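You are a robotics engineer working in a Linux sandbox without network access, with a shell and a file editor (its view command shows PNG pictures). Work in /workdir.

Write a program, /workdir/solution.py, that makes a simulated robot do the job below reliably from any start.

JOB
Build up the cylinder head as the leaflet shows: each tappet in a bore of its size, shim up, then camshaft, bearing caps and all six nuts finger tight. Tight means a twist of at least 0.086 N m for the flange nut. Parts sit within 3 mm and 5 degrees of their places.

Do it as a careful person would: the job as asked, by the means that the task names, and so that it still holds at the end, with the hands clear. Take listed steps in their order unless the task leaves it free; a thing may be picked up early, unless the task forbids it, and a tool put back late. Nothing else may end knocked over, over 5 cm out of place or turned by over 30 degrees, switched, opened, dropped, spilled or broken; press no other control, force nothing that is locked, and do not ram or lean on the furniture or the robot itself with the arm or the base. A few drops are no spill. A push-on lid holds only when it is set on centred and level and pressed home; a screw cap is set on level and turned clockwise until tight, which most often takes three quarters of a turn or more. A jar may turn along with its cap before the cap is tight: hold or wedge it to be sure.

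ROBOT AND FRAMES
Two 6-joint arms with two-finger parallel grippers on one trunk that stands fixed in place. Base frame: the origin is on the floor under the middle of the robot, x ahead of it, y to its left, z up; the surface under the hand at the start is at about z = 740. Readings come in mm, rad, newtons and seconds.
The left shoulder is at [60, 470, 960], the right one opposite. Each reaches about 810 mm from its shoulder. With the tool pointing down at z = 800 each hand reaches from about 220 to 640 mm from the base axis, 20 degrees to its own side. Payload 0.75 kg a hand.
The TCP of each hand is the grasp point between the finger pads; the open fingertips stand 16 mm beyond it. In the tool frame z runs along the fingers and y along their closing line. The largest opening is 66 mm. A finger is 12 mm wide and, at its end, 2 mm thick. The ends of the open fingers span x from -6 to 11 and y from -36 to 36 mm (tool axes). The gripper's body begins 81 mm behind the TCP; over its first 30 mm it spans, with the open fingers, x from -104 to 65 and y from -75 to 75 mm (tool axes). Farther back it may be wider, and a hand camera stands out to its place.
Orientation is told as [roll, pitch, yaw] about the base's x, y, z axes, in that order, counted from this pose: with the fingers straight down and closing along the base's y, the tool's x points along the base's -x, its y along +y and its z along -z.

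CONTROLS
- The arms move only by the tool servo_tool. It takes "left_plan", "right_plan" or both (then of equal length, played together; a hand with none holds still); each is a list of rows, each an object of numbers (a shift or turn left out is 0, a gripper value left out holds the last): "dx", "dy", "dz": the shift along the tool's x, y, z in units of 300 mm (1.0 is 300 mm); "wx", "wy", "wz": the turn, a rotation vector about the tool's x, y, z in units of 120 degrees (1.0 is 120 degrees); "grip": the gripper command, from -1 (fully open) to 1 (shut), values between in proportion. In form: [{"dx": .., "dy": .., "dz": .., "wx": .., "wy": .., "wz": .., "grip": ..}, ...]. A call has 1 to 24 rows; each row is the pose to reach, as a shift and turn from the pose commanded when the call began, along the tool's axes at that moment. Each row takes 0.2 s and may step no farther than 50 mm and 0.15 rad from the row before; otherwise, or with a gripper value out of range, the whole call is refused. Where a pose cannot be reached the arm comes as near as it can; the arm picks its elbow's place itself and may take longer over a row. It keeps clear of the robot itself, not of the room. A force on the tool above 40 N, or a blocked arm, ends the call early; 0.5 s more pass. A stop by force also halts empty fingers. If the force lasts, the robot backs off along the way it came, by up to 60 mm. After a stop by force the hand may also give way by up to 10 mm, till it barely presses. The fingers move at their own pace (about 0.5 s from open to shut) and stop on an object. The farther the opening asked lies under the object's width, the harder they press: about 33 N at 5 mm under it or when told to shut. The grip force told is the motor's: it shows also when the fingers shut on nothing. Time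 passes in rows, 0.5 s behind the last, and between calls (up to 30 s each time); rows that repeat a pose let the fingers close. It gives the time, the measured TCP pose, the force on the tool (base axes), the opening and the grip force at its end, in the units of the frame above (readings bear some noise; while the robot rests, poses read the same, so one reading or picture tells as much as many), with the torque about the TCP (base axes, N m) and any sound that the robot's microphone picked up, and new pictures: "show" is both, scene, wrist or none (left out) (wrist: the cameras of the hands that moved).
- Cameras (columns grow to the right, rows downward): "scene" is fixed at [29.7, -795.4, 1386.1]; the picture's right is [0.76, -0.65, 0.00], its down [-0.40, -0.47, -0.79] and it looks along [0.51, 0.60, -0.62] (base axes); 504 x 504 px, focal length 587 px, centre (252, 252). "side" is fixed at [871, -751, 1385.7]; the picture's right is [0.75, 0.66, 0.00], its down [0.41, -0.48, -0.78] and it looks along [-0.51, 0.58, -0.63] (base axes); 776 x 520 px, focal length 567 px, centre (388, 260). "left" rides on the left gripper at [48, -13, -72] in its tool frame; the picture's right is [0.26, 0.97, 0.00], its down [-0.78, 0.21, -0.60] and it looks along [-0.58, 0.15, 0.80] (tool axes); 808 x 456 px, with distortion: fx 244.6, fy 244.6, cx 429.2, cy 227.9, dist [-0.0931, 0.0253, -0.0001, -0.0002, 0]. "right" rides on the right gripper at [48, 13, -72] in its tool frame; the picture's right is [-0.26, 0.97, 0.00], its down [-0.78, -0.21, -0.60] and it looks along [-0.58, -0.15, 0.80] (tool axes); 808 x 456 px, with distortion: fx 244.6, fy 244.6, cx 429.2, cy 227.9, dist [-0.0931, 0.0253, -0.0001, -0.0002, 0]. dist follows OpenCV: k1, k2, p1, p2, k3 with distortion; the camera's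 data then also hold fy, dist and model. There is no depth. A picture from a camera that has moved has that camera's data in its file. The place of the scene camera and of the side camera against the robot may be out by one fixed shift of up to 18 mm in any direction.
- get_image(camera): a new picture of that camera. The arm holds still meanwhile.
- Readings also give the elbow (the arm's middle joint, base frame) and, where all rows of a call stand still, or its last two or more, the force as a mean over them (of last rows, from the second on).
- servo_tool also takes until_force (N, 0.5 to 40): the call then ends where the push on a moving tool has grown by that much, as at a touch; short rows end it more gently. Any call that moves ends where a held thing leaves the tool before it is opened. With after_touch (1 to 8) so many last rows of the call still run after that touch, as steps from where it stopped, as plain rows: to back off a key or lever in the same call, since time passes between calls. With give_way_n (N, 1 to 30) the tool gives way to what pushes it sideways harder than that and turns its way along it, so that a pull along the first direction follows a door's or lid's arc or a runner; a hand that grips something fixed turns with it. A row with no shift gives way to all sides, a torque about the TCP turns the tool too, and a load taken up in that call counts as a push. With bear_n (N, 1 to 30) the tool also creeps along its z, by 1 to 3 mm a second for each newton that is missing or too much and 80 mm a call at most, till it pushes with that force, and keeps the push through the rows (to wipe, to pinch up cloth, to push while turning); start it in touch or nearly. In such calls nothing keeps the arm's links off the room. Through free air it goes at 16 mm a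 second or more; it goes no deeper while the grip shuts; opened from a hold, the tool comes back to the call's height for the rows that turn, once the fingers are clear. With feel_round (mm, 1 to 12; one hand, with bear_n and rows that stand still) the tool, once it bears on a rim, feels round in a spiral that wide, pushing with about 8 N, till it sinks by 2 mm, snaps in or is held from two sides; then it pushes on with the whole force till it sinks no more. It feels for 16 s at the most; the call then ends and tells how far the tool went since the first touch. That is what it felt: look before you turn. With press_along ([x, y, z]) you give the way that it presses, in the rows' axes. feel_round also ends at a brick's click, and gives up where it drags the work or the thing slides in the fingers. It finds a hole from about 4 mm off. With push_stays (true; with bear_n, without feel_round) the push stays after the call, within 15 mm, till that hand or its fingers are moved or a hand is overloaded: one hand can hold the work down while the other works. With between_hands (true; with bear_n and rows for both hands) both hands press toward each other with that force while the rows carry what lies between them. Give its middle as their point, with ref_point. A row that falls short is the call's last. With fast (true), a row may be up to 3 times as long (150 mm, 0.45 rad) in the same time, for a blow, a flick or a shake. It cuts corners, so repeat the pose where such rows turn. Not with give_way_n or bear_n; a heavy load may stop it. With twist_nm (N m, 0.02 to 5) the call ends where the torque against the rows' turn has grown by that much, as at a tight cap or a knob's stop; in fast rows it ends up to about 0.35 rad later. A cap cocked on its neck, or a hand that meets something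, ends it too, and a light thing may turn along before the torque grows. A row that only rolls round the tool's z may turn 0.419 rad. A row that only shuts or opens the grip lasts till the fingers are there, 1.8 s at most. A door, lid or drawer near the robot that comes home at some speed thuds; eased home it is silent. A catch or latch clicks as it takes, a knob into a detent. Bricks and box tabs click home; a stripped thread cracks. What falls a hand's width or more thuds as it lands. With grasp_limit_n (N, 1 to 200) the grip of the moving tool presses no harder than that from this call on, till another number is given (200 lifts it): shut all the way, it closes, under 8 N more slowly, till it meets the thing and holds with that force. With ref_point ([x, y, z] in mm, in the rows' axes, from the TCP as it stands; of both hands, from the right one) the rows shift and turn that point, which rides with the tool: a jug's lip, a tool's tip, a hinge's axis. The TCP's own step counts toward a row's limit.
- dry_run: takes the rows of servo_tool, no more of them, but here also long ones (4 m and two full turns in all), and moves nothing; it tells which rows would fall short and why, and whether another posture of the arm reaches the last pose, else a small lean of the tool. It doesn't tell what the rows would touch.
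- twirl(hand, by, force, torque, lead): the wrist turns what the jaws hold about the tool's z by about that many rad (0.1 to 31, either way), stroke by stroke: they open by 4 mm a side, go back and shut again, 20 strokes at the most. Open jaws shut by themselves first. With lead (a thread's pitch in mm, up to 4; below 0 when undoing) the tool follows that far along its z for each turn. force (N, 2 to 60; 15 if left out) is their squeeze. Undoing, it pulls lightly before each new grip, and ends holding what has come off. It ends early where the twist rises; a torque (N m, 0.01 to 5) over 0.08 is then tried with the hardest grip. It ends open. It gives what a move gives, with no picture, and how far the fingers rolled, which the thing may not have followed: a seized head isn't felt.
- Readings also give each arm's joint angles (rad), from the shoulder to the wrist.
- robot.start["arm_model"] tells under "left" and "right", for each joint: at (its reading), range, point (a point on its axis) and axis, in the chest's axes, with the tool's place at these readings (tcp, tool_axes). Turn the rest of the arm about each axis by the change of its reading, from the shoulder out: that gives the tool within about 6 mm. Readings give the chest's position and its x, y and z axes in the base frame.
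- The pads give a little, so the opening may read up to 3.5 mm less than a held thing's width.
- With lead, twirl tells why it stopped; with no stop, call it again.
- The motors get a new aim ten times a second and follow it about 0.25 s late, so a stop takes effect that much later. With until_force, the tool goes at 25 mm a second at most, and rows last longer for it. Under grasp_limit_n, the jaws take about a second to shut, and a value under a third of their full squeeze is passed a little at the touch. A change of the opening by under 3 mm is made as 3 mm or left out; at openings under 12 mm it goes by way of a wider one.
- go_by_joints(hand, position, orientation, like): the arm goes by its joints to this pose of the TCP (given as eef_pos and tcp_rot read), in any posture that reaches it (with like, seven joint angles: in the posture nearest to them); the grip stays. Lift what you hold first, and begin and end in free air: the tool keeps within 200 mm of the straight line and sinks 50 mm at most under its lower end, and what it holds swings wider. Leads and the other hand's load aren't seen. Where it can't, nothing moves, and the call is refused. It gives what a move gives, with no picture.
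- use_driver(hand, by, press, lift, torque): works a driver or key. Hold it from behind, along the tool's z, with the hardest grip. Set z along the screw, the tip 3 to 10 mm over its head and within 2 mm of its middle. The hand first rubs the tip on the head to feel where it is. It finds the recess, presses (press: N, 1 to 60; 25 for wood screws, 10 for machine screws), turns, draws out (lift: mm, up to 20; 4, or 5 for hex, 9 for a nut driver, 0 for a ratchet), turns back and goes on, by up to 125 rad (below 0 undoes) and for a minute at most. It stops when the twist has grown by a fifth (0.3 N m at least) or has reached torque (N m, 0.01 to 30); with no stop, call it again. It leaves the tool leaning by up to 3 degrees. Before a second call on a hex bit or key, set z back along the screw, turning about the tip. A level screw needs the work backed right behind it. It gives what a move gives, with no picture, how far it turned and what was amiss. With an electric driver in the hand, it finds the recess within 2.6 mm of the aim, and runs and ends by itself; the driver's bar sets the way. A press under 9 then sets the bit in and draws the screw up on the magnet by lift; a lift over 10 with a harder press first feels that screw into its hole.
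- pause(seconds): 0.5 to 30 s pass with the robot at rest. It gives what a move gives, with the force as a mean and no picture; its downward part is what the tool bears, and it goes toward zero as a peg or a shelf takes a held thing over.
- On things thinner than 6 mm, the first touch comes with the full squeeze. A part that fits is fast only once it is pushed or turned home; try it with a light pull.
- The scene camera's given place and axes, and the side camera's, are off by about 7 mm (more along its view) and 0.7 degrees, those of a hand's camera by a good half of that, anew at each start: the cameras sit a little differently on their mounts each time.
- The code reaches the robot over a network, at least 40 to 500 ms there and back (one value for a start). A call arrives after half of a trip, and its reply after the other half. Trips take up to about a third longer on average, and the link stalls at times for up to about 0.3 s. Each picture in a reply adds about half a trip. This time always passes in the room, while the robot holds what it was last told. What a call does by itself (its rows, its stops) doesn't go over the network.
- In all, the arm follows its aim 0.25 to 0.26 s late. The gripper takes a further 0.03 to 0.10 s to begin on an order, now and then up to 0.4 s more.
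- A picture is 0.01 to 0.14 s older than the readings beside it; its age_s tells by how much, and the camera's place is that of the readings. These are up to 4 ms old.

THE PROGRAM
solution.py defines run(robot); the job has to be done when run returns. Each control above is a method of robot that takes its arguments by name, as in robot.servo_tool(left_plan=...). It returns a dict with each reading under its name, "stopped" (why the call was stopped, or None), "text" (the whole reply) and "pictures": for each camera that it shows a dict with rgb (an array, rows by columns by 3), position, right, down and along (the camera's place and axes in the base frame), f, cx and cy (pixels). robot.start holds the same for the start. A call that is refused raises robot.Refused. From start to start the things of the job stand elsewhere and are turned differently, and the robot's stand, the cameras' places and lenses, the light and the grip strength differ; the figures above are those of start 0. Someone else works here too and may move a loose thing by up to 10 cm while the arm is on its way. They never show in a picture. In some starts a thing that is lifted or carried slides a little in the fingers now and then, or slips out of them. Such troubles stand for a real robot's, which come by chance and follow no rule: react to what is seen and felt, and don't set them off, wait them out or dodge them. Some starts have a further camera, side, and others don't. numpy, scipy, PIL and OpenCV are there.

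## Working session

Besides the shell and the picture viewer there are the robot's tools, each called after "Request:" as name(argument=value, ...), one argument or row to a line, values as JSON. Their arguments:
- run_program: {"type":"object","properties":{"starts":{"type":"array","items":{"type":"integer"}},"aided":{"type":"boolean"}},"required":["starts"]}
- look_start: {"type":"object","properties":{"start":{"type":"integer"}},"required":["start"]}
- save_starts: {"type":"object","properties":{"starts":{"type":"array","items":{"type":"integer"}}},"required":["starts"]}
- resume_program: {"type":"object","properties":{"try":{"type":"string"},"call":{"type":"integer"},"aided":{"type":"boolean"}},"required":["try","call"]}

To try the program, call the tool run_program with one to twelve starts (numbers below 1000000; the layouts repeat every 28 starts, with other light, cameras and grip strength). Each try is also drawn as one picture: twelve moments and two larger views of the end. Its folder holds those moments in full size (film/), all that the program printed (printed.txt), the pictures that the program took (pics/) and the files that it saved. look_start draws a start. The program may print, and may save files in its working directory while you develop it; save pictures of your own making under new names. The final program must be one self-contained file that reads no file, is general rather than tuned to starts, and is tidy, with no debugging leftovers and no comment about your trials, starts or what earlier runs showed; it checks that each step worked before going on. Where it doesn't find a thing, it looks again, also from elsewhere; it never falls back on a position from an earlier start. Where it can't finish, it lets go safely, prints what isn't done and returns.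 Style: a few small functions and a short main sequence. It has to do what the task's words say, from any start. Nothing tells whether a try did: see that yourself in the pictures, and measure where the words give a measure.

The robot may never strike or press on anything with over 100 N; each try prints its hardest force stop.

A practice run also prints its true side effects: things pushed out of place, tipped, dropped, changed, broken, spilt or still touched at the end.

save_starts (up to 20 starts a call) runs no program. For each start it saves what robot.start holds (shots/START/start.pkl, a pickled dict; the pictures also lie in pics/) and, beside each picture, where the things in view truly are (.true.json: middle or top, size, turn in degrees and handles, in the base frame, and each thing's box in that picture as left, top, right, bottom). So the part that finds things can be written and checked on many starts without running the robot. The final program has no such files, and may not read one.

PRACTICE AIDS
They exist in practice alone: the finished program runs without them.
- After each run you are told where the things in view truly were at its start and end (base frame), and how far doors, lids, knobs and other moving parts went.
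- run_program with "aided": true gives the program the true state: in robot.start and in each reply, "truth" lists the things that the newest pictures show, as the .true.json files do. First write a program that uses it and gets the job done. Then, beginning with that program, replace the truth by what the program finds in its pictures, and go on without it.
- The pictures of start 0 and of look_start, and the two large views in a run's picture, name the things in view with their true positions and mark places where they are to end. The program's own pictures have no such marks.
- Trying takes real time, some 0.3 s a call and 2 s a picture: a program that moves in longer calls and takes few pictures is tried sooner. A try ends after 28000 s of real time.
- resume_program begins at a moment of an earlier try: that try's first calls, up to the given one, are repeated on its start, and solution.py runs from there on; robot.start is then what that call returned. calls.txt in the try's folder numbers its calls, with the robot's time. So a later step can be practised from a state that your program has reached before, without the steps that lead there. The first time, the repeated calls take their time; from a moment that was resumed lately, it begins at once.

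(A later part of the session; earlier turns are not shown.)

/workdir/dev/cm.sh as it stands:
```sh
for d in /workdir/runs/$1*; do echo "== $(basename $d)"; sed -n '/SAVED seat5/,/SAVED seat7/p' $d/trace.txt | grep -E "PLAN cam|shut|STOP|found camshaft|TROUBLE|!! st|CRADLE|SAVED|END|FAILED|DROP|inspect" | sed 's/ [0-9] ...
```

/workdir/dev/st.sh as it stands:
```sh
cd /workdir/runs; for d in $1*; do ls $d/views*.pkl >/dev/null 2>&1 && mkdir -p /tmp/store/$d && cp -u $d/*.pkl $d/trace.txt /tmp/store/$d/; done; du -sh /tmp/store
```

Request:
run_program(
  starts=[0,1,3,4,7,11,12,14,16,21,24,27],
  aided=true,
)

```text
start 0: the program ran to its end; ended at 202 s after 125 calls; force stops 0; side effects: none; picture: runs/049_start0/film.png
truly, at the start (base frame, mm): large tappet middle [434.0, 218.0, 757.0], turned -73.0 degrees; small tappet middle [455.0, 152.0, 757.0], turned -73.0 degrees; large tappet middle [396.0, 133.0, 757.0], turned -73.0 degrees; small tappet middle [493.0, 237.0, 757.0], turned -73.0 degrees; large tappet middle [375.0, 200.0, 757.0], turned -73.0 degrees; small tappet middle [514.0, 170.0, 757.0], turned -73.0 degrees; camshaft middle [334.0, -122.0, 780.0], turned -93.0 degrees; bearing cap middle [611.0, -399.0, 754.0], turned -104.0 degrees; bearing cap middle [597.0, -455.0, 754.0], turned -104.0 degrees; bearing cap middle [583.0, -511.0, 754.0], turned -104.0 degrees; flange nut middle [534.0, -379.0, 750.0], turned -104.0 degrees; flange nut middle [490.0, -368.0, 750.0], turned -104.0 degrees; flange nut middle [520.0, -436.0, 750.0], turned -104.0 degrees; flange nut middle [475.0, -424.0, 750.0], turned -104.0 degrees; flange nut middle [506.0, -492.0, 750.0], turned -104.0 degrees; flange nut middle [461.0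, -481.0, 750.0], turned -104.0 degrees
truly, at the end (base frame, mm): large tappet middle [434.0, 218.0, 757.0], turned -73.0 degrees; small tappet middle [455.0, 152.0, 757.0], turned -73.0 degrees; large tappet middle [396.0, 133.0, 757.0], turned -73.0 degrees; small tappet middle [493.0, 237.0, 757.0], turned -73.0 degrees; large tappet middle [375.0, 200.0, 757.0], turned -73.0 degrees; small tappet middle [514.0, 170.0, 757.0], turned -73.0 degrees; camshaft middle [500.0, -142.0, 842.0], turned -90.0 degrees; bearing cap middle [611.0, -399.0, 754.0], turned -104.0 degrees; bearing cap middle [597.0, -455.0, 754.0], turned -104.0 degrees; bearing cap middle [583.0, -511.0, 754.0], turned -104.0 degrees; flange nut middle [534.0, -379.0, 750.0], turned -104.0 degrees; flange nut middle [490.0, -368.0, 750.0], turned -104.0 degrees; flange nut middle [520.0, -436.0, 750.0], turned -104.0 degrees; flange nut middle [475.0, -424.0, 750.0], turned -104.0 degrees; flange nut middle [506.0, -492.0, 750.0], turned -104.0 degrees; flange nut middle [461.0, -481.0, 750.0], turned -104.0 degrees

start 1: the program ran to its end; ended at 255 s after 111 calls; force stops 0; side effects: none; picture: runs/049_start1/film.png
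truly, at the start (base frame, mm): large tappet middle [408.0, 280.0, 757.0], turned -100.0 degrees; small tappet middle [396.0, 211.0, 757.0], turned -100.0 degrees; large tappet middle [335.0, 222.0, 757.0], turned -100.0 degrees; small tappet middle [469.0, 269.0, 757.0], turned -100.0 degrees; large tappet middle [347.0, 291.0, 757.0], turned -100.0 degrees; small tappet middle [457.0, 200.0, 757.0], turned -100.0 degrees; camshaft middle [543.0, -148.0, 763.0], turned -94.0 degrees; bearing cap middle [450.0, -435.0, 754.0], turned -118.0 degrees; bearing cap middle [422.0, -486.0, 754.0], turned -118.0 degrees; bearing cap middle [395.0, -537.0, 754.0], turned -118.0 degrees; flange nut middle [380.0, -397.0, 750.0], turned -118.0 degrees; flange nut middle [340.0, -375.0, 750.0], turned -118.0 degrees; flange nut middle [353.0, -448.0, 750.0], turned -118.0 degrees; flange nut middle [312.0, -426.0, 750.0], turned -118.0 degrees; flange nut middle [325.0, -499.0, 750.0], turned -118.0 degrees; flange nut middle [285.0, -478.0, 750.0], turned -118.0 degrees
truly, at the end (base frame, mm): large tappet middle [408.0, 280.0, 757.0], turned -100.0 degrees; small tappet middle [396.0, 211.0, 757.0], turned -100.0 degrees; large tappet middle [335.0, 222.0, 757.0], turned -100.0 degrees; small tappet middle [469.0, 269.0, 757.0], turned -100.0 degrees; large tappet middle [347.0, 291.0, 757.0], turned -100.0 degrees; small tappet middle [457.0, 200.0, 757.0], turned -100.0 degrees; camshaft middle [400.0, -92.0, 842.0], turned -90.0 degrees; bearing cap middle [450.0, -435.0, 754.0], turned -118.0 degrees; bearing cap middle [422.0, -486.0, 754.0], turned -118.0 degrees; bearing cap middle [395.0, -537.0, 754.0], turned -118.0 degrees; flange nut middle [380.0, -397.0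, 750.0], turned -118.0 degrees; flange nut middle [340.0, -375.0, 750.0], turned -118.0 degrees; flange nut middle [353.0, -448.0, 750.0], turned -118.0 degrees; flange nut middle [312.0, -426.0, 750.0], turned -118.0 degrees; flange nut middle [325.0, -499.0, 750.0], turned -118.0 degrees; flange nut middle [285.0, -478.0, 750.0], turned -118.0 degrees

start 3: the program ran to its end; ended at 156 s after 98 calls; force stops 0; side effects: none; picture: runs/049_start3/film.png
truly, at the start (base frame, mm): large tappet middle [411.0, 238.0, 757.0], turned -75.0 degrees; small tappet middle [429.0, 170.0, 757.0], turned -75.0 degrees; large tappet middle [369.0, 154.0, 757.0], turned -75.0 degrees; small tappet middle [470.0, 254.0, 757.0], turned -75.0 degrees; large tappet middle [351.0, 222.0, 757.0], turned -75.0 degrees; small tappet middle [489.0, 187.0, 757.0], turned -75.0 degrees; camshaft middle [361.0, -143.0, 780.0], turned -92.0 degrees; bearing cap middle [500.0, -387.0, 754.0], turned -59.0 degrees; bearing cap middle [530.0, -437.0, 754.0], turned -59.0 degrees; bearing cap middle [560.0, -487.0, 754.0], turned -59.0 degrees; flange nut middle [432.0, -428.0, 750.0], turned -59.0 degrees; flange nut middle [393.0, -452.0, 750.0], turned -59.0 degrees; flange nut middle [462.0, -478.0, 750.0], turned -59.0 degrees; flange nut middle [423.0, -501.0, 750.0], turned -59.0 degrees; flange nut middle [492.0, -527.0, 750.0], turned -59.0 degrees; flange nut middle [453.0, -551.0, 750.0], turned -59.0 degrees
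truly, at the end (base frame, mm): large tappet middle [411.0, 238.0, 757.0], turned -75.0 degrees; small tappet middle [429.0, 170.0, 757.0], turned -75.0 degrees; large tappet middle [369.0, 154.0, 757.0], turned -75.0 degrees; small tappet middle [470.0, 254.0, 757.0], turned -75.0 degrees; large tappet middle [351.0, 222.0, 757.0], turned -75.0 degrees; small tappet middle [489.0, 187.0, 757.0], turned -75.0 degrees; camshaft middle [500.0, -91.0, 842.0], turned -90.0 degrees; bearing cap middle [500.0, -387.0, 754.0], turned -59.0 degrees; bearing cap middle [530.0, -437.0, 754.0], turned -59.0 degrees; bearing cap middle [560.0, -487.0, 754.0], turned -59.0 degrees; flange nut middle [432.0, -428.0, 750.0], turned -59.0 degrees; flange nut middle [393.0, -452.0, 750.0], turned -59.0 degrees; flange nut middle [462.0, -478.0, 750.0], turned -59.0 degrees; flange nut middle [423.0, -501.0, 750.0], turned -59.0 degrees; flange nut middle [492.0, -527.0, 750.0], turned -59.0 degrees; flange nut middle [453.0, -551.0, 750.0], turned -59.0 degrees

start 4: the program ran to its end; ended at 173 s after 93 calls; force stops 0; side effects: none; picture: runs/049_start4/film.png
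truly, at the start (base frame, mm): large tappet middle [489.0, 311.0, 757.0], turned -124.0 degrees; small tappet middle [450.0, 253.0, 757.0], turned -124.0 degrees; large tappet middle [398.0, 288.0, 757.0], turned -124.0 degrees; small tappet middle [540.0, 277.0, 757.0], turned -124.0 degrees; large tappet middle [438.0, 346.0, 757.0], turned -124.0 degrees; small tappet middle [501.0, 219.0, 757.0], turned -124.0 degrees; camshaft middle [455.0, -244.0, 763.0], turned 175.0 degrees; bearing cap middle [528.0, -318.0, 754.0], turned -97.0 degrees; bearing cap middle [521.0, -375.0, 754.0], turned -97.0 degrees; bearing cap middle [513.0, -433.0, 754.0], turned -97.0 degrees; flange nut middle [450.0, -307.0, 750.0], turned -97.0 degrees; flange nut middle [404.0, -301.0, 750.0], turned -97.0 degrees; flange nut middle [442.0, -365.0, 750.0], turned -97.0 degrees; flange nut middle [397.0, -359.0, 750.0], turned -97.0 degrees; flange nut middle [435.0, -422.0, 750.0], turned -97.0 degrees; flange nut middle [389.0, -417.0, 750.0], turned -97.0 degrees
truly, at the end (base frame, mm): large tappet middle [489.0, 311.0, 757.0], turned -124.0 degrees; small tappet middle [450.0, 253.0, 757.0], turned -124.0 degrees; large tappet middle [398.0, 288.0, 757.0], turned -124.0 degrees; small tappet middle [540.0, 277.0, 757.0], turned -124.0 degrees; large tappet middle [438.0, 346.0, 757.0], turned -124.0 degrees; small tappet middle [501.0, 219.0, 757.0], turned -124.0 degrees; camshaft middle [450.0, 9.0, 842.0], turned -90.0 degrees; bearing cap middle [528.0, -318.0, 754.0], turned -97.0 degrees; bearing cap middle [521.0, -375.0, 754.0], turned -97.0 degrees; bearing cap middle [513.0, -433.0, 754.0], turned -97.0 degrees; flange nut middle [450.0, -307.0, 750.0],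 turned -97.0 degrees; flange nut middle [404.0, -301.0, 750.0], turned -97.0 degrees; flange nut middle [442.0, -365.0, 750.0], turned -97.0 degrees; flange nut middle [397.0, -359.0, 750.0], turned -97.0 degrees; flange nut middle [435.0, -422.0, 750.0], turned -97.0 degrees; flange nut middle [389.0, -417.0, 750.0], turned -97.0 degrees

start 7: the program ran to its end; ended at 172 s after 95 calls; force stops 0; side effects: none; picture: runs/049_start7/film.png
truly, at the start (base frame, mm): large tappet middle [388.0, 378.0, 757.0], turned -80.0 degrees; small tappet middle [401.0, 309.0, 757.0], turned -80.0 degrees; large tappet middle [340.0, 298.0, 757.0], turned -80.0 degrees; small tappet middle [449.0, 389.0, 757.0], turned -80.0 degrees; large tappet middle [327.0, 367.0, 757.0], turned -80.0 degrees; small tappet middle [462.0, 320.0, 757.0], turned -80.0 degrees; camshaft middle [365.0, 62.0, 780.0], turned -89.0 degrees; bearing cap middle [527.0, -175.0, 754.0], turned -72.0 degrees; bearing cap middle [546.0, -230.0, 754.0], turned -72.0 degrees; bearing cap middle [564.0, -285.0, 754.0], turned -72.0 degrees; flange nut middle [452.0, -200.0, 750.0], turned -72.0 degrees; flange nut middle [409.0, -215.0, 750.0], turned -72.0 degrees; flange nut middle [471.0, -255.0, 750.0], turned -72.0 degrees; flange nut middle [427.0, -270.0, 750.0], turned -72.0 degrees; flange nut middle [489.0, -310.0, 750.0], turned -72.0 degrees; flange nut middle [445.0, -325.0, 750.0], turned -72.0 degrees
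truly, at the end (base frame, mm): large tappet middle [388.0, 378.0, 757.0], turned -80.0 degrees; small tappet middle [401.0, 309.0, 757.0], turned -80.0 degrees; large tappet middle [340.0, 298.0, 757.0], turned -80.0 degrees; small tappet middle [449.0, 389.0, 757.0], turned -80.0 degrees; large tappet middle [327.0, 367.0, 757.0], turned -80.0 degrees; small tappet middle [462.0, 320.0, 757.0], turned -80.0 degrees; camshaft middle [500.0, 59.0, 842.0], turned -90.0 degrees; bearing cap middle [527.0, -175.0, 754.0], turned -72.0 degrees; bearing cap middle [546.0, -230.0, 754.0], turned -72.0 degrees; bearing cap middle [564.0, -285.0, 754.0], turned -72.0 degrees; flange nut middle [452.0, -200.0, 750.0], turned -72.0 degrees; flange nut middle [409.0, -215.0, 750.0], turned -72.0 degrees; flange nut middle [471.0, -255.0, 750.0], turned -72.0 degrees; flange nut middle [427.0, -270.0, 750.0], turned -72.0 degrees; flange nut middle [489.0, -310.0, 750.0], turned -72.0 degrees; flange nut middle [445.0, -325.0, 750.0], turned -72.0 degrees

start 11: the program ran to its end; ended at 174 s after 101 calls; force stops 0; side effects: none; picture: runs/049_start11/film.png
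truly, at the start (base frame, mm): large tappet middle [531.0, 259.0, 757.0], turned -71.0 degrees; small tappet middle [554.0, 193.0, 757.0], turned -71.0 degrees; large tappet middle [496.0, 173.0, 757.0], turned -71.0 degrees; small tappet middle [590.0, 279.0, 757.0], turned -71.0 degrees; large tappet middle [473.0, 239.0, 757.0], turned -71.0 degrees; small tappet middle [613.0, 213.0, 757.0], turned -71.0 degrees; camshaft middle [458.0, -117.0, 780.0], turned -91.0 degrees; bearing cap middle [628.0, -371.0, 754.0], turned -98.0 degrees; bearing cap middle [620.0, -429.0, 754.0], turned -98.0 degrees; bearing cap middle [612.0, -486.0, 754.0], turned -98.0 degrees; flange nut middle [550.0, -361.0, 750.0], turned -98.0 degrees; flange nut middle [504.0, -355.0, 750.0], turned -98.0 degrees; flange nut middle [542.0, -418.0, 750.0], turned -98.0 degrees; flange nut middle [496.0, -412.0, 750.0], turned -98.0 degrees; flange nut middle [534.0, -476.0, 750.0], turned -98.0 degrees; flange nut middle [488.0, -469.0, 750.0], turned -98.0 degrees
truly, at the end (base frame, mm): large tappet middle [531.0, 259.0, 757.0], turned -71.0 degrees; small tappet middle [554.0, 193.0, 757.0], turned -71.0 degrees; large tappet middle [496.0, 173.0, 757.0], turned -71.0 degrees; small tappet middle [590.0, 279.0, 757.0], turned -71.0 degrees; large tappet middle [473.0, 239.0, 757.0], turned -71.0 degrees; small tappet middle [613.0, 213.0, 757.0], turned -71.0 degrees; camshaft middle [600.0, -91.0, 842.0], turned -90.0 degrees; bearing cap middle [628.0, -371.0, 754.0], turned -98.0 degrees; bearing cap middle [620.0, -429.0, 754.0], turned -98.0 degrees; bearing cap middle [612.0, -486.0, 754.0], turned -98.0 degrees; flange nut middle [550.0, -361.0, 750.0], turned -98.0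 degrees; flange nut middle [504.0, -355.0, 750.0], turned -98.0 degrees; flange nut middle [542.0, -418.0, 750.0], turned -98.0 degrees; flange nut middle [496.0, -412.0, 750.0], turned -98.0 degrees; flange nut middle [534.0, -476.0, 750.0], turned -98.0 degrees; flange nut middle [488.0, -469.0, 750.0], turned -98.0 degrees

start 12: the program ran to its end; ended at 198 s after 105 calls; force stops 0; side effects: none; picture: runs/049_start12/film.png
truly, at the start (base frame, mm): large tappet middle [539.0, 359.0, 757.0], turned -70.0 degrees; small tappet middle [562.0, 293.0, 757.0], turned -70.0 degrees; large tappet middle [504.0, 272.0, 757.0], turned -70.0 degrees; small tappet middle [597.0, 379.0, 757.0], turned -70.0 degrees; large tappet middle [480.0, 338.0, 757.0], turned -70.0 degrees; small tappet middle [621.0, 313.0, 757.0], turned -70.0 degrees; camshaft middle [413.0, 6.0, 780.0], turned -95.0 degrees; bearing cap middle [681.0, -296.0, 754.0], turned -122.0 degrees; bearing cap middle [650.0, -345.0, 754.0], turned -122.0 degrees; bearing cap middle [619.0, -394.0, 754.0], turned -122.0 degrees; flange nut middle [615.0, -254.0, 750.0], turned -122.0 degrees; flange nut middle [576.0, -229.0, 750.0], turned -122.0 degrees; flange nut middle [584.0, -303.0, 750.0], turned -122.0 degrees; flange nut middle [545.0, -278.0, 750.0], turned -122.0 degrees; flange nut middle [553.0, -352.0, 750.0], turned -122.0 degrees; flange nut middle [514.0, -327.0, 750.0], turned -122.0 degrees
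truly, at the end (base frame, mm): large tappet middle [539.0, 359.0, 757.0], turned -70.0 degrees; small tappet middle [562.0, 293.0, 757.0], turned -70.0 degrees; large tappet middle [504.0, 272.0, 757.0], turned -70.0 degrees; small tappet middle [597.0, 379.0, 757.0], turned -70.0 degrees; large tappet middle [480.0, 338.0, 757.0], turned -70.0 degrees; small tappet middle [621.0, 313.0, 757.0], turned -70.0 degrees; camshaft middle [600.0, 8.0, 842.0], turned -90.0 degrees; bearing cap middle [681.0, -296.0, 754.0], turned -122.0 degrees; bearing cap middle [650.0, -345.0, 754.0], turned -122.0 degrees; bearing cap middle [619.0, -394.0, 754.0], turned -122.0 degrees; flange nut middle [615.0, -254.0, 750.0], turned -122.0 degrees; flange nut middle [576.0, -229.0, 750.0], turned -122.0 degrees; flange nut middle [584.0, -303.0, 750.0], turned -122.0 degrees; flange nut middle [545.0, -278.0, 750.0], turned -122.0 degrees; flange nut middle [553.0, -352.0, 750.0], turned -122.0 degrees; flange nut middle [514.0, -327.0, 750.0], turned -122.0 degrees

start 14: the program ran to its end; ended at 177 s after 106 calls; force stops 0; side effects: none; picture: runs/049_start14/film.png
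truly, at the start (base frame, mm): large tappet middle [611.0, 257.0, 757.0], turned -74.0 degrees; small tappet middle [631.0, 189.0, 757.0], turned -74.0 degrees; large tappet middle [571.0, 172.0, 757.0], turned -74.0 degrees; small tappet middle [670.0, 274.0, 757.0], turned -74.0 degrees; large tappet middle [551.0, 239.0, 757.0], turned -74.0 degrees; small tappet middle [690.0, 207.0, 757.0], turned -74.0 degrees; camshaft middle [430.0, -67.0, 780.0], turned -90.0 degrees; bearing cap middle [545.0, -381.0, 754.0], turned -89.0 degrees; bearing cap middle [546.0, -439.0, 754.0], turned -89.0 degrees; bearing cap middle [547.0, -497.0, 754.0], turned -89.0 degrees; flange nut middle [466.0, -382.0, 750.0], turned -89.0 degrees; flange nut middle [420.0, -383.0, 750.0], turned -89.0 degrees; flange nut middle [467.0, -440.0, 750.0], turned -89.0 degrees; flange nut middle [421.0, -441.0, 750.0], turned -89.0 degrees; flange nut middle [468.0, -498.0, 750.0], turned -89.0 degrees; flange nut middle [422.0, -499.0, 750.0], turned -89.0 degrees
truly, at the end (base frame, mm): large tappet middle [611.0, 257.0, 757.0], turned -74.0 degrees; small tappet middle [631.0, 189.0, 757.0], turned -74.0 degrees; large tappet middle [571.0, 172.0, 757.0], turned -74.0 degrees; small tappet middle [670.0, 274.0, 757.0], turned -74.0 degrees; large tappet middle [551.0, 239.0, 757.0], turned -74.0 degrees; small tappet middle [690.0, 207.0, 757.0], turned -74.0 degrees; camshaft middle [600.0, -92.0, 842.0], turned -90.0 degrees; bearing cap middle [545.0, -381.0, 754.0], turned -89.0 degrees; bearing cap middle [546.0, -439.0, 754.0], turned -89.0 degrees; bearing cap middle [547.0, -497.0, 754.0], turned -89.0 degrees; flange nut middle [466.0, -382.0, 750.0], turned -89.0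 degrees; flange nut middle [420.0, -383.0, 750.0], turned -89.0 degrees; flange nut middle [467.0, -440.0, 750.0], turned -89.0 degrees; flange nut middle [421.0, -441.0, 750.0], turned -89.0 degrees; flange nut middle [468.0, -498.0, 750.0], turned -89.0 degrees; flange nut middle [422.0, -499.0, 750.0], turned -89.0 degrees

start 16: the program ran to its end; ended at 175 s after 97 calls; force stops 0; side effects: none; picture: runs/049_start16/film.png
truly, at the start (base frame, mm): large tappet middle [451.0, 213.0, 757.0], turned -72.0 degrees; small tappet middle [473.0, 147.0, 757.0], turned -72.0 degrees; large tappet middle [415.0, 127.0, 757.0], turned -72.0 degrees; small tappet middle [510.0, 233.0, 757.0], turned -72.0 degrees; large tappet middle [393.0, 194.0, 757.0], turned -72.0 degrees; small tappet middle [532.0, 166.0, 757.0], turned -72.0 degrees; camshaft middle [392.0, -115.0, 780.0], turned -86.0 degrees; bearing cap middle [533.0, -384.0, 754.0], turned -78.0 degrees; bearing cap middle [545.0, -441.0, 754.0], turned -78.0 degrees; bearing cap middle [557.0, -498.0, 754.0], turned -78.0 degrees; flange nut middle [456.0, -400.0, 750.0], turned -78.0 degrees; flange nut middle [411.0, -410.0, 750.0], turned -78.0 degrees; flange nut middle [468.0, -457.0, 750.0], turned -78.0 degrees; flange nut middle [423.0, -466.0, 750.0], turned -78.0 degrees; flange nut middle [479.0, -514.0, 750.0], turned -78.0 degrees; flange nut middle [434.0, -523.0, 750.0], turned -78.0 degrees
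truly, at the end (base frame, mm): large tappet middle [451.0, 213.0, 757.0], turned -72.0 degrees; small tappet middle [473.0, 147.0, 757.0], turned -72.0 degrees; large tappet middle [415.0, 127.0, 757.0], turned -72.0 degrees; small tappet middle [510.0, 233.0, 757.0], turned -72.0 degrees; large tappet middle [393.0, 194.0, 757.0], turned -72.0 degrees; small tappet middle [532.0, 166.0, 757.0], turned -72.0 degrees; camshaft middle [550.0, -92.0, 842.0], turned -90.0 degrees; bearing cap middle [533.0, -384.0, 754.0], turned -78.0 degrees; bearing cap middle [545.0, -441.0, 754.0], turned -78.0 degrees; bearing cap middle [557.0, -498.0, 754.0], turned -78.0 degrees; flange nut middle [456.0, -400.0, 750.0], turned -78.0 degrees; flange nut middle [411.0, -410.0, 750.0], turned -78.0 degrees; flange nut middle [468.0, -457.0, 750.0], turned -78.0 degrees; flange nut middle [423.0, -466.0, 750.0], turned -78.0 degrees; flange nut middle [479.0, -514.0, 750.0], turned -78.0 degrees; flange nut middle [434.0, -523.0, 750.0], turned -78.0 degrees

start 21: the program ran to its end; ended at 178 s after 106 calls; force stops 0; side effects: none; picture: runs/049_start21/film.png
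truly, at the start (base frame, mm): large tappet middle [633.0, 400.0, 757.0], turned -96.0 degrees; small tappet middle [625.0, 331.0, 757.0], turned -96.0 degrees; large tappet middle [564.0, 338.0, 757.0], turned -96.0 degrees; small tappet middle [695.0, 393.0, 757.0], turned -96.0 degrees; large tappet middle [572.0, 407.0, 757.0], turned -96.0 degrees; small tappet middle [687.0, 324.0, 757.0], turned -96.0 degrees; camshaft middle [464.0, 7.0, 780.0], turned -91.0 degrees; bearing cap middle [610.0, -254.0, 754.0], turned -101.0 degrees; bearing cap middle [599.0, -311.0, 754.0], turned -101.0 degrees; bearing cap middle [588.0, -368.0, 754.0], turned -101.0 degrees; flange nut middle [533.0, -239.0, 750.0], turned -101.0 degrees; flange nut middle [488.0, -230.0, 750.0], turned -101.0 degrees; flange nut middle [522.0, -296.0, 750.0], turned -101.0 degrees; flange nut middle [477.0, -287.0, 750.0], turned -101.0 degrees; flange nut middle [511.0, -353.0, 750.0], turned -101.0 degrees; flange nut middle [466.0, -344.0, 750.0], turned -101.0 degrees
truly, at the end (base frame, mm): large tappet middle [633.0, 400.0, 757.0], turned -96.0 degrees; small tappet middle [625.0, 331.0, 757.0], turned -96.0 degrees; large tappet middle [564.0, 338.0, 757.0], turned -96.0 degrees; small tappet middle [695.0, 393.0, 757.0], turned -96.0 degrees; large tappet middle [572.0, 407.0, 757.0], turned -96.0 degrees; small tappet middle [687.0, 324.0, 757.0], turned -96.0 degrees; camshaft middle [600.0, 59.0, 842.0], turned -90.0 degrees; bearing cap middle [610.0, -254.0, 754.0], turned -101.0 degrees; bearing cap middle [599.0, -311.0, 754.0], turned -101.0 degrees; bearing cap middle [588.0, -368.0, 754.0], turned -101.0 degrees; flange nut middle [533.0, -239.0, 750.0], turned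 -101.0 degrees; flange nut middle [488.0, -230.0, 750.0], turned -101.0 degrees; flange nut middle [522.0, -296.0, 750.0], turned -101.0 degrees; flange nut middle [477.0, -287.0, 750.0], turned -101.0 degrees; flange nut middle [511.0, -353.0, 750.0], turned -101.0 degrees; flange nut middle [466.0, -344.0, 750.0], turned -101.0 degrees

start 24: the program ran to its end; ended at 172 s after 104 calls; force stops 0; side effects: none; picture: runs/049_start24/film.png
truly, at the start (base frame, mm): large tappet middle [446.0, 215.0, 757.0], turned -78.0 degrees; small tappet middle [461.0, 146.0, 757.0], turned -78.0 degrees; large tappet middle [400.0, 133.0, 757.0], turned -78.0 degrees; small tappet middle [507.0, 227.0, 757.0], turned -78.0 degrees; large tappet middle [386.0, 202.0, 757.0], turned -78.0 degrees; small tappet middle [521.0, 159.0, 757.0], turned -78.0 degrees; camshaft middle [284.0, -154.0, 780.0], turned -103.0 degrees; bearing cap middle [513.0, -390.0, 754.0], turned -95.0 degrees; bearing cap middle [508.0, -447.0, 754.0], turned -95.0 degrees; bearing cap middle [503.0, -505.0, 754.0], turned -95.0 degrees; flange nut middle [434.0, -383.0, 750.0], turned -95.0 degrees; flange nut middle [388.0, -379.0, 750.0], turned -95.0 degrees; flange nut middle [429.0, -440.0, 750.0], turned -95.0 degrees; flange nut middle [383.0, -436.0, 750.0], turned -95.0 degrees; flange nut middle [424.0, -498.0, 750.0], turned -95.0 degrees; flange nut middle [378.0, -494.0, 750.0], turned -95.0 degrees
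truly, at the end (base frame, mm): large tappet middle [446.0, 215.0, 757.0], turned -78.0 degrees; small tappet middle [461.0, 146.0, 757.0], turned -78.0 degrees; large tappet middle [400.0, 133.0, 757.0], turned -78.0 degrees; small tappet middle [507.0, 227.0, 757.0], turned -78.0 degrees; large tappet middle [386.0, 202.0, 757.0], turned -78.0 degrees; small tappet middle [521.0, 159.0, 757.0], turned -78.0 degrees; camshaft middle [450.0, -141.0, 842.0], turned -90.0 degrees; bearing cap middle [513.0, -390.0, 754.0], turned -95.0 degrees; bearing cap middle [508.0, -447.0, 754.0], turned -95.0 degrees; bearing cap middle [503.0, -505.0, 754.0], turned -95.0 degrees; flange nut middle [434.0, -383.0, 750.0], turned -95.0 degrees; flange nut middle [388.0, -379.0, 750.0], turned -95.0 degrees; flange nut middle [429.0, -440.0, 750.0], turned -95.0 degrees; flange nut middle [383.0, -436.0, 750.0], turned -95.0 degrees; flange nut middle [424.0, -498.0, 750.0], turned -95.0 degrees; flange nut middle [378.0, -494.0, 750.0], turned -95.0 degrees

start 27: the program ran to its end; ended at 166 s after 102 calls; force stops 0; side effects: none; picture: runs/049_start27/film.png
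truly, at the start (base frame, mm): large tappet middle [534.0, 360.0, 757.0], turned -96.0 degrees; small tappet middle [526.0, 291.0, 757.0], turned -96.0 degrees; large tappet middle [464.0, 298.0, 757.0], turned -96.0 degrees; small tappet middle [595.0, 354.0, 757.0], turned -96.0 degrees; large tappet middle [472.0, 367.0, 757.0], turned -96.0 degrees; small tappet middle [588.0, 284.0, 757.0], turned -96.0 degrees; camshaft middle [445.0, 21.0, 780.0], turned -86.0 degrees; bearing cap middle [642.0, -226.0, 754.0], turned -78.0 degrees; bearing cap middle [654.0, -282.0, 754.0], turned -78.0 degrees; bearing cap middle [665.0, -339.0, 754.0], turned -78.0 degrees; flange nut middle [565.0, -241.0, 750.0], turned -78.0 degrees; flange nut middle [520.0, -251.0, 750.0], turned -78.0 degrees; flange nut middle [576.0, -298.0, 750.0], turned -78.0 degrees; flange nut middle [531.0, -307.0, 750.0], turned -78.0 degrees; flange nut middle [588.0, -355.0, 750.0], turned -78.0 degrees; flange nut middle [543.0, -364.0, 750.0], turned -78.0 degrees
truly, at the end (base frame, mm): large tappet middle [534.0, 360.0, 757.0], turned -96.0 degrees; small tappet middle [526.0, 291.0, 757.0], turned -96.0 degrees; large tappet middle [464.0, 298.0, 757.0], turned -96.0 degrees; small tappet middle [595.0, 354.0, 757.0], turned -96.0 degrees; large tappet middle [472.0, 367.0, 757.0], turned -96.0 degrees; small tappet middle [588.0, 284.0, 757.0], turned -96.0 degrees; camshaft middle [600.0, 8.0, 842.0], turned -90.0 degrees; bearing cap middle [642.0, -226.0, 754.0], turned -78.0 degrees; bearing cap middle [654.0, -282.0, 754.0], turned -78.0 degrees; bearing cap middle [665.0, -339.0, 754.0], turned -78.0 degrees; flange nut middle [565.0, -241.0, 750.0], turned -78.0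 degrees; flange nut middle [520.0, -251.0, 750.0], turned -78.0 degrees; flange nut middle [576.0, -298.0, 750.0], turned -78.0 degrees; flange nut middle [531.0, -307.0, 750.0], turned -78.0 degrees; flange nut middle [588.0, -355.0, 750.0], turned -78.0 degrees; flange nut middle [543.0, -364.0, 750.0], turned -78.0 degrees
```

```bash
cd /workdir && sh dev/st.sh 049; sh dev/cm.sh 049 150
```

```text
5.9G	/tmp/store
== 049_start0
[38] PLAN camshaft SHARED [328.1 -140.5 777.9] [2.1 2.4 inf inf inf inf] [-45, 15]
[52] shut 33.5 32.8
[64] shut 33.5 32.8
[101] inspect (187, 0.65) [5.1 0.4 -0.1 -1.7 -0 0.6] TRUE [500.0, -142.0, 842.0] yaw -90.0 tilt 4
[101] PLAN camshaft [495.4 -160.3 840.5] right 1.16 tilt 0  
[118] shut 39.8 39.45
[118] STOP roll [495.4 -158.6 841.4] lean 0.0 0 hand 16.64 20.0
[122] inspect (140, 0.69) [0.2 -0.3 0.2 -0.5 -0.4 -0.3] TRUE [500.0, -142.0, 842.0] yaw -90.0 tilt 1
[122] SAVED seat6 122
[125] CRADLE (91, 1.0) [-0.1 -0 -0.2 -0.5 -0.2 -0.6]
[125] END
== 049_start1
[44] PLAN camshaft SHARED [538.9 -163.6 760.5] [inf inf inf inf inf inf] [135, -165]
[44] PLAN camshaft [538.9 -163.6 760.5] right 8.67 tilt 175  
[49] TROUBLE the camshaft has turned
[50] PLAN camshaft SHARED [538.6 -163.5 759.9] [inf inf inf inf inf inf] [135, -165]
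[50] PLAN camshaft [538.6 -163.5 759.9] right 8.51 tilt -180  
[66] shut 33.6 32.8
[69] STOP seat [396.7 -108 841.8] lean 160.0 5 hand 16.09 20.0
[89] inspect (178, 0.79) [40.2 0.2 0.2 -0.7 -0.2 0.1] TRUE [400.0, -92.0, 842.0] yaw -90.0 tilt 159
[89] PLAN camshaft [396.6 -108.7 840.1] right 3.64 tilt -175  
[103] shut 33.6 32.8
[103] STOP roll [396.7 -108 841.8] lean 120.0 0 hand 20.89 20.59
[107] inspect (160, 0.76) [0.6 0.2 0 -0.5 -0.2 0.7] TRUE [400.0, -92.0, 842.0] yaw -90.0 tilt 119
[107] SAVED seat6 107
[111] CRADLE (102, 1.0) [-0.1 0.1 0.1 -1.3 -5.2 1.6]
[111] END
== 049_start11
[38] PLAN camshaft SHARED [454.3 -140.6 781] [3 3.3 inf inf inf inf] [-40, 15]
[53] shut 33.6 32.8
[65] shut 33.6 32.8
[96] inspect (190, 0.75) [1.3 0.1 -0 -0.1 0.1 0.5] TRUE [600.0, -91.0, 842.0] yaw -90.0 tilt 1
[96] SAVED seat6 96
[101] CRADLE (95, 0.99) [-0 -0 0.1 0.7 -0.6 0.9]
[101] END
== 049_start12
[38] PLAN camshaft SHARED [411.1 -9.9 779.7] [2.1 2.5 inf inf inf inf] [-40, -20]
[51] shut 33.6 32.8
[65] shut 33.6 32.8
[98] inspect (87, 0.72) [-2.9 -0 0.2 -0.5 0.4 0.1] TRUE [600.0, 8.0, 842.0] yaw -90.0 tilt 2
[98] SAVED seat6 98
[105] CRADLE (86, 1.0) [-0 0.1 0.2 -0.9 -0.6 -0.4]
[105] END
== 049_start14
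[38] PLAN camshaft SHARED [431.4 -82.1 779.8] [3.8 4.1 inf inf inf inf] [-45, -15]
[51] shut 33.6 32.8
[62] shut 33.6 32.8
[100] inspect (100, 0.8) [2.5 -0.2 0.2 -0.6 0.1 -0.2] TRUE [600.0, -92.0, 842.0] yaw -90.0 tilt 3
[100] SAVED seat6 100
[106] CRADLE (77, 0.99) [-0.1 0 0.3 1.2 1.4 0.9]
[106] END
== 049_start16
[38] PLAN camshaft SHARED [394.3 -137.8 779.8] [1.9 2.2 inf inf inf inf] [-25, -15]
[51] shut 33.6 32.8
[63] shut 33.7 32.8
[91] inspect (79, 0.76) [0.1 -0 0 -0.7 0.1 -0.3] TRUE [550.0, -92.0, 842.0] yaw -90.0 tilt 0
[91] SAVED seat6 91
[97] CRADLE (93, 0.95) [-0.1 0 -0.2 1 0.4 -0.5]
[97] END
== 049_start21
[38] PLAN camshaft SHARED [468.3 -7.8 780.4] [1.9 2.3 inf inf inf inf] [15, -35]
[50] shut 33.6 32.8
[65] shut 33.6 32.8
[100] inspect (96, 0.72) [-1.7 -0.2 0.3 0.6 0.4 0.4] TRUE [600.0, 59.0, 842.0] yaw -90.0 tilt 3
[100] SAVED seat6 100
[106] CRADLE (80, 1.0) [-0.1 0 -0.2 -1.1 0.4 0.7]
[106] END
== 049_start24
[38] PLAN camshaft SHARED [283.7 -173 778.5] [1.7 2.1 inf inf inf inf] [-30, 15]
[53] shut 33.5 32.8
[64] shut 33.5 32.8
[98] inspect (206, 0.68) [-1.4 0.3 -0 -0.7 -0 0.7] TRUE [450.0, -141.0, 842.0] yaw -90.0 tilt 2
[98] SAVED seat6 98
[104] CRADLE (102, 1.0) [-0.1 0.1 -0.1 -0.3 -0.2 -1]
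[104] END
== 049_start27
[38] PLAN camshaft SHARED [447 7.1 777.4] [1.7 2.1 inf inf inf inf] [-15, -15]
[50] shut 33.5 32.8
[64] shut 33.5 32.8
[97] inspect (77, 0.74) [-0.9 0.4 0.2 -0.5 0.2 -0.4] TRUE [600.0, 8.0, 842.0] yaw -90.0 tilt 0
[97] SAVED seat6 97
[102] CRADLE (91, 0.98) [-0.1 0 -0.3 -1.7 0.5 -2.6]
[102] END
== 049_start3
[38] PLAN camshaft SHARED [356 -163.3 777.4] [1.5 1.9 inf inf inf inf] [-30, 15]
[52] shut 33.6 32.8
[63] shut 33.6 32.8
[92] inspect (208, 0.71) [-0.9 0.4 -0 -1 0 0.7] TRUE [500.0, -91.0, 842.0] yaw -90.0 tilt 2
[92] SAVED seat6 92
[98] CRADLE (103, 1.0) [-0 -0 0.5 0.1 0.5 -1.3]
[98] END
== 049_start4
[38] PLAN camshaft [429.7 -244.4 760.9] right 6.05 tilt 10  
[51] shut 33.7 33.88
[54] STOP seat [444.5 -12.7 843.2] lean 30.0 5 hand 16.13 14.11
[72] inspect (146, 0.65) [-29.9 0.1 -0 -0 -0.1 0.3] TRUE [450.0, 8.0, 842.0] yaw -90.0 tilt 29
[72] PLAN camshaft [444.5 -12.7 842] right 2.08 tilt 0  
[85] shut 33.7 32.8
[85] STOP roll [444.5 -12.7 843.2] lean 0.0 0 hand 27.56 0.0
[89] inspect (196, 0.64) [-1.2 0.1 0.1 -0 0.2 0.9] TRUE [450.0, 9.0, 842.0] yaw -90.0 tilt 2
[89] SAVED seat6 89
[93] CRADLE (95, 1.0) [-0.1 0.2 0.1 -0.9 -4 0.7]
[93] END
== 049_start7
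[38] PLAN camshaft SHARED [367.4 43.4 779.7] [0.6 1.1 inf inf inf inf] [15, -20]
[49] shut 33.6 32.8
[61] shut 33.4 32.8
[90] inspect (76, 0.79) [2.4 -0.2 0.1 0 0 -0.1] TRUE [500.0, 59.0, 842.0] yaw -90.0 tilt 1
[90] SAVED seat6 90
[95] CRADLE (86, 1.0) [-0 -0 -0.1 -1 1 0.1]
[95] END
```

```bash
cd /workdir && grep -l "the held" /tmp/store/*/trace.txt | wc -l; for f in /tmp/store/*start101/trace.txt /tmp/store/*start151/trace.txt /tmp/store/*start189/trace.txt; do echo == $f; grep -B4 -A3 -m2 "TROUBLE.*held" $f | cut -c1-260; done; cat dev/build.py; ls dev
```

```text
23
== /tmp/store/039_start101/trace.txt
[94 194s c52]     send left 3 at [492.4 376.3 775.7] e [0 -3 2 -3 -3 4] q [-70 607 1739 -426 866 -1318] w 31.7 F [-3.0, 0.0, 3.4] 
[94 194s c52] shut 31.7 33.0
[95 196s c52] !! stopped stopped in row 6 (left hand): the held thing left the tool; the commanded pose is now the measured one
[95 196s c52]     send left 6 at [494.6 376.6 807.3] e [-1 -54 -9 5 14 -8] q [-69 540 1727 -399 931 -1363] w 0.0 F [-2.0, 0.6, -0.9] stopped in row 6 (left hand): the held thing left the tool; the commanded pose is now the measured one
[95 196s c52] TROUBLE stopped in row 6 (left hand): the held thing left the tool; the commanded pose is now the measured one
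[96 196s c52] LOST large tappet [494.6 368.4 775.6] TRUE [487.0, 373.0, 757.0] yaw -101.0 tilt 0 off [ 7.7 -4.6 32.1]
[97 198s c52]     send left 5 at [497.7 375.4 856.1] e [1 -26 -10 5 3 -0] q [-70 444 1700 -372 1025 -1419] w 0.0 F [0.3, 0.2, -4.9] 
[99 200s c52]   cross left 780 [435.9 357.6 922]
--
[118 232s c61]   cross left 940 [502.1 19.2 870.6]
[119 236s c61] !! stopped stopped in row 10 (left hand): the held thing left the tool; the commanded pose is now the measured one
[119 236s c61] !! sound ['heard: thud']
[119 236s c61]     send left 11 at [488.9 363 919.2] e [0 -68 -50 -9 62 25] q [-411 351 1614 426 1225 1452] w 0.0 F [-1.9, 0.1, -1.3] stopped in row 10 (left hand): the held thing left the tool; the commanded pose is now the measured one
[119 236s c61] TROUBLE stopped in row 10 (left hand): the held thing left the tool; the commanded pose is now the measured one
[120 236s c61] LOST large tappet [491.8 369.8 887.2] TRUE [485.0, 382.0, 757.0] yaw -99.0 tilt 0 off [  6.9 -12.2 143.7]
[121 238s c61]     send left 5 at [490.6 362.7 967.3] e [-2 -24 -14 1 12 -3] q [-409 290 1539 411 1326 1504] w 0.0 F [0.1, -1.1, -3.3] 
[123 240s c61]   cross left 780 [437.2 394 922]
== /tmp/store/*start151/trace.txt
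== /tmp/store/045_start189/trace.txt
[323 460s c57]   cross left 940 [597.1 66.8 885.9]
[324 464s c57] !! stopped stopped in row 10 (left hand): the held thing left the tool; the commanded pose is now the measured one
[324 464s c57] !! sound ['heard: thud, thud']
[324 464s c57]     send left 10 at [495.6 -30.6 952.3] e [2 -45 -28 -2 12 8] q [-925 797 812 267 985 595] w 0.0 F [5.5, -7.8, 2.2] stopped in row 10 (left hand): the held thing left the tool; the commanded pose is now the measured one
[324 464s c57] TROUBLE stopped in row 10 (left hand): the held thing left the tool; the commanded pose is now the measured one
[325 464s c57] LOST camshaft [502.5 -55.4 946.8] TRUE [212.0, -16.0, 174.0] yaw 115.0 tilt 120 off [290.8 -19.2 772.4]
[326 467s c57] !! sound ['heard: thud']
[326 467s c57]     send left 6 at [496 -30 1014.2] e [-0 10 12 -1 -16 -2] q [-925 785 637 246 1138 643] w 0.0 F [-8.3, 12.0, -4.3] 
import sys,glob,re
# build.py final | dev [experiment.py]
mode=sys.argv[1]
src=''.join(open(f).read() for f in sorted(glob.glob('/workdir/src/[0-9]*.py')))
if mode=='final':
    src=''.join(l for l in src.splitlines(True) if not l.rstrip().endswith('#D'))
    src=re.sub(r'\n{4,}','\n\n\n',src).rstrip()+'\n'
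    open('/workdir/solution.py','w').write(src)
else:
    src+='\n'+open('/workdir/dev/dbg.py').read()
    open('/workdir/dev/core.py','w').write(src)
    if len(sys.argv)>2: open('/workdir/solution.py','w').write(src+'\n'+open(sys.argv[2]).read())
__pycache__
base.py
br.sh
build.py
bundle.py
c9.py
cal1.py
cal2.py
cm.sh
core.py
dbg.py
dr.py
dt.sh
ed.py
f1.py
f2.py
f3.py
f4.py
f5.py
f6.py
fall.py
feas.py
fingerfit.py
fl.sh
g1.py
geo.py
go.sh
h1.py
h2.py
headfit.py
idv.py
ins.py
j1.py
j2.py
k1.py
kin.py
lab.py
layouts.py
m1.py
m10.py
m2.py
m3.py
m4.py
m5.py
m6.py
m7.py
m8.py
m9.py
mosaic.py
n1.py
n2.py
n3.py
np.py
off.py
p1.py
p10.py
p11.py
p2.py
p3.py
p4.py
p5.py
p6.py
p7.py
p8.py
p9.py
py
q1.py
q2.py
qs.py
rc.sh
res.sh
sheet.py
st.sh
tb.sh
tr.sh
vis.py
vw.py
w1.py
w2.py
w3.py
w4.py
w5.py
x1.py
x2.py
x20.py
x3.py
x4.py
x5.py
x6.py
x7.py
x8.py
x9.py
xarm.py
y1.py
y10.py
y11.py
y12.py
y13.py
y14.py
y2.py
y3.py
y4.py
y5.py
y6.py
y7.py
y8.py
y9.py
zoom.pygrep: /tmp/store/*start151/trace.txt: No such file or directory
```

```bash
cd /workdir && for f in /tmp/store/*/trace.txt; do n=$(grep -c "TROUBLE.*held thing" $f); m=$(grep -c "has slid" $f); [ $n -gt 0 ] && echo "$(basename $(dirname $f)) $n $m $(grep -c DROP $f)"; done; cat dev/dbg.py
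```

```text
024_start4 1 2 0
026_start21 1 0 0
026_start4 1 2 0
028_start32 2 1 0
028_start39 1 2 0
035_start57 2 0 0
036_start57 1 0 0
036_start58 1 0 0
036_start65 1 0 0
036_start67 1 0 0
036_start70 3 1 0
036_start81 1 3 0
039_start101 3 1 0
039_start106 1 0 0
039_start111 1 0 0
039_start90 1 0 0
039_start91 1 0 0
040_start116 1 0 0
040_start120 3 0 0
040_start132 1 0 0
045_start178 2 1 2
045_start184 1 0 0
045_start189 1 0 0
import pickle as _pickle, time as _time, os as _os
np.set_printoptions(precision=2, suppress=True, linewidth=250)
_LOG = open("trace.txt", "w") if _os.path.exists("solution.py") and "runs" in _os.getcwd() else None
_STATE = dict(calls=0, t0=_time.time(), time=0, pics=0)
def _plain(x):
    if isinstance(x, (float, np.floating)): return round(float(x), 2)
    if isinstance(x, np.integer): return int(x)
    if isinstance(x, np.ndarray): return "[" + " ".join("%g" % round(float(v), 1) for v in x.ravel()) + "]"
    if isinstance(x, (tuple, list)): return type(x)(_plain(v) for v in x) if type(x) in (tuple, list) else x
    return x
def trace(*a, level=0):
    if _LOG:
        print(f"[{_STATE['calls']} {_STATE['time']:.0f}s c{_time.process_time():.0f}]" + "  " * level, *[_plain(x) for x in a], file=_LOG, flush=True)
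class Spy:
    def __init__(s, robot): s.robot, s.start, s.Refused, s.truth = robot, robot.start, robot.Refused, robot.start.get("truth")
    def __getattr__(s, name):
        if _STATE["calls"] > _STATE.get("last", 1e9) + 100: raise SystemExit("too many calls")
        def call(**kw):
            r = getattr(s.robot, name)(**kw); _STATE["calls"] += 1; _STATE["time"] = r.get("time", _STATE["time"])
            if r.get("truth"): s.truth = _STATE["truth"] = r["truth"]
            if r.get("pictures"): _STATE["pics"] = _STATE["calls"]
            if any("reach" in k for k in r): trace("!! reach", [k for k in r if "reach" in k])
            if r.get("stopped"): trace("!! stopped", r["stopped"])
            if "sound" in r.get("text", "") or "heard" in r.get("text", ""): trace("!! sound", [l for l in r["text"].split("\n") if "sound" in l or "heard" in l])
            return r
        return call
def deviation(a, b): return (to_six(inverse(a) @ b) * [57.3, 57.3, 57.3, 1, 1, 1]).round(1)
def tilt_of(h): return round(np.degrees(np.arctan2(-h.tool[2,0],-h.tool[2,2])))
def versus(part):
    c = carried(part.frame, (part.kind.shape.low + part.kind.shape.high) / 2)
    t = [t for t in _STATE.get("truth") or [] if t["name"] == part.kind.name]
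    if not t: return ""
    t = min(t, key=lambda t: length(t["centre"] - c))
    return "TRUE %s yaw %s tilt %s off %s" % (t["centre"], t["yaw"], t["tilt"], (c - t["centre"]).round(1))
def keep(tag, view, arm, job, part=None, match=None, **more):
    d = dict(tag=tag, call=_STATE["calls"], jpg=cv2.imencode(".png", view.rgb)[1], camera=view.camera, focal=view.focal, centre=view.centre, lens=view.lens,
             tool=arm.tool, opening=arm.opening, side=arm.side, head=job.scene.head, cradle=job.scene.cradle, parts=[(KINDS.index(p.kind) if 0 else p.kind.name, p.frame) for p in job.scene.parts],
             kind=part and part.kind.name, guess=part and part.frame, frame=match and match.frame, truth=_STATE.get("truth"), more=more)
    with open("views%02d.pkl" % (_STATE["calls"] // 150), "ab") as f: _pickle.dump(d, f)
def kept(folder, lo=0, hi=9999):
    import glob
    out = []
    for name in sorted(glob.glob(folder + "/views*.pkl")):
      with open(name, "rb") as f:
        while True:
            try: d = _pickle.load(f)
            except EOFError: break
            if not lo <= d.get("call", 0) <= hi: continue
            v = View(dict(rgb=cv2.imdecode(d["jpg"], 1), f=d["focal"][0], fy=d["focal"][1], cx=d["centre"][0] + .5, cy=d["centre"][1] + .5, dist=d["lens"]), d["camera"])
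            if "tool" in d: v.blinds = [(finger_shape(d["opening"]), d["tool"])]
            if "parts" in d: v.blinds += [(HEAD, d["head"])] + [(KIND[n].shape, F) for n, F in d["parts"]]
            v.info = d; out.append(v)
    return out
def drawn(view, items, k=1, box=None):
    im = cv2.resize(view.rgb[..., ::-1], None, fx=k, fy=k, interpolation=cv2.INTER_CUBIC)
    for shape, frame in items:
        for p in view.edges(shape, frame)[1]:
            cv2.circle(im, tuple((((p + .5) * k - .5) * 16).round().astype(int).tolist()), 12 if k < 2 else 20, (255, 0, 255), -1, cv2.LINE_AA, 4)
    if box is not None:
        c = np.clip(view.pixels(np.array(box[0], float)), box[1], view.size - box[1]); x0, y0 = ((c - box[1]) * k).astype(int); n = int(2 * box[1] * k)
        im = im[y0:y0 + n, x0:x0 + n].copy()
    return im
KIND = {k.name: k for k in KINDS}
def save(job, name):
    d = dict(arms=[{k: getattr(a, k) for k in ("offsets", "command", "mount", "astray")} for a in job.arms], head=job.scene.head, cradle=job.scene.cradle, job={k: getattr(job, k) for k in ("last_seen", "lost")}, bare=job.scene.bare_spots, firsts=[(k.name, f) for k, f in job.scene.first_places],
             parts=[{**vars(p), "kind": p.kind.name, "seat": next((i for i, s in enumerate(SEATS) if s is p.seat), None)} for p in job.scene.parts], calls=_STATE["calls"])
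    _pickle.dump(d, open("%s.pkl" % name, "wb")); trace("SAVED", name, _STATE["calls"])
def load(robot, path):
    d = _pickle.load(open(path, "rb"))
    robot.start.setdefault("pictures", {})
    for s in ("left", "right"): robot.start["pictures"].setdefault(s, dict(right=X, down=Y, along=Z, position=Z))
    job = Job(robot); arms = job.arms; _STATE["calls"] = d["calls"]
    for a, v in zip(arms, d["arms"]): vars(a).update(v)
    job.scene.head = d["head"]; job.scene.cradle = job.scene.cradle_home = d["cradle"]; job.scene.bare_spots.update(d["bare"] if type(d.get("bare")) is dict else {}); vars(job).update(d["job"]); job.scene.first_places = [(KIND[k], f) for k, f in d["firsts"]]
    for v in d["parts"]:
        p = Part(KIND[v["kind"]], v["frame"]); vars(p).update({**v, "kind": p.kind, "seat": None if v["seat"] is None else SEATS[v["seat"]]}); job.scene.parts.append(p)
    return job
def _troubled(job, trouble):
    _STATE["troubles"] = _STATE.get("troubles", 0) + 1
    r = job.arms[0].robot.get_image(camera="scene")
    if _STATE["troubles"] > _STATE.get("most", 12) or _STATE["calls"] > _STATE.get("last", 2000): raise SystemExit("too many troubles")
Job.troubled = _troubled
def things(truth, name):
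    return sorted({tuple(t["centre"]): t for t in truth if name in t["name"]}.values(), key=lambda t: t["centre"])
```

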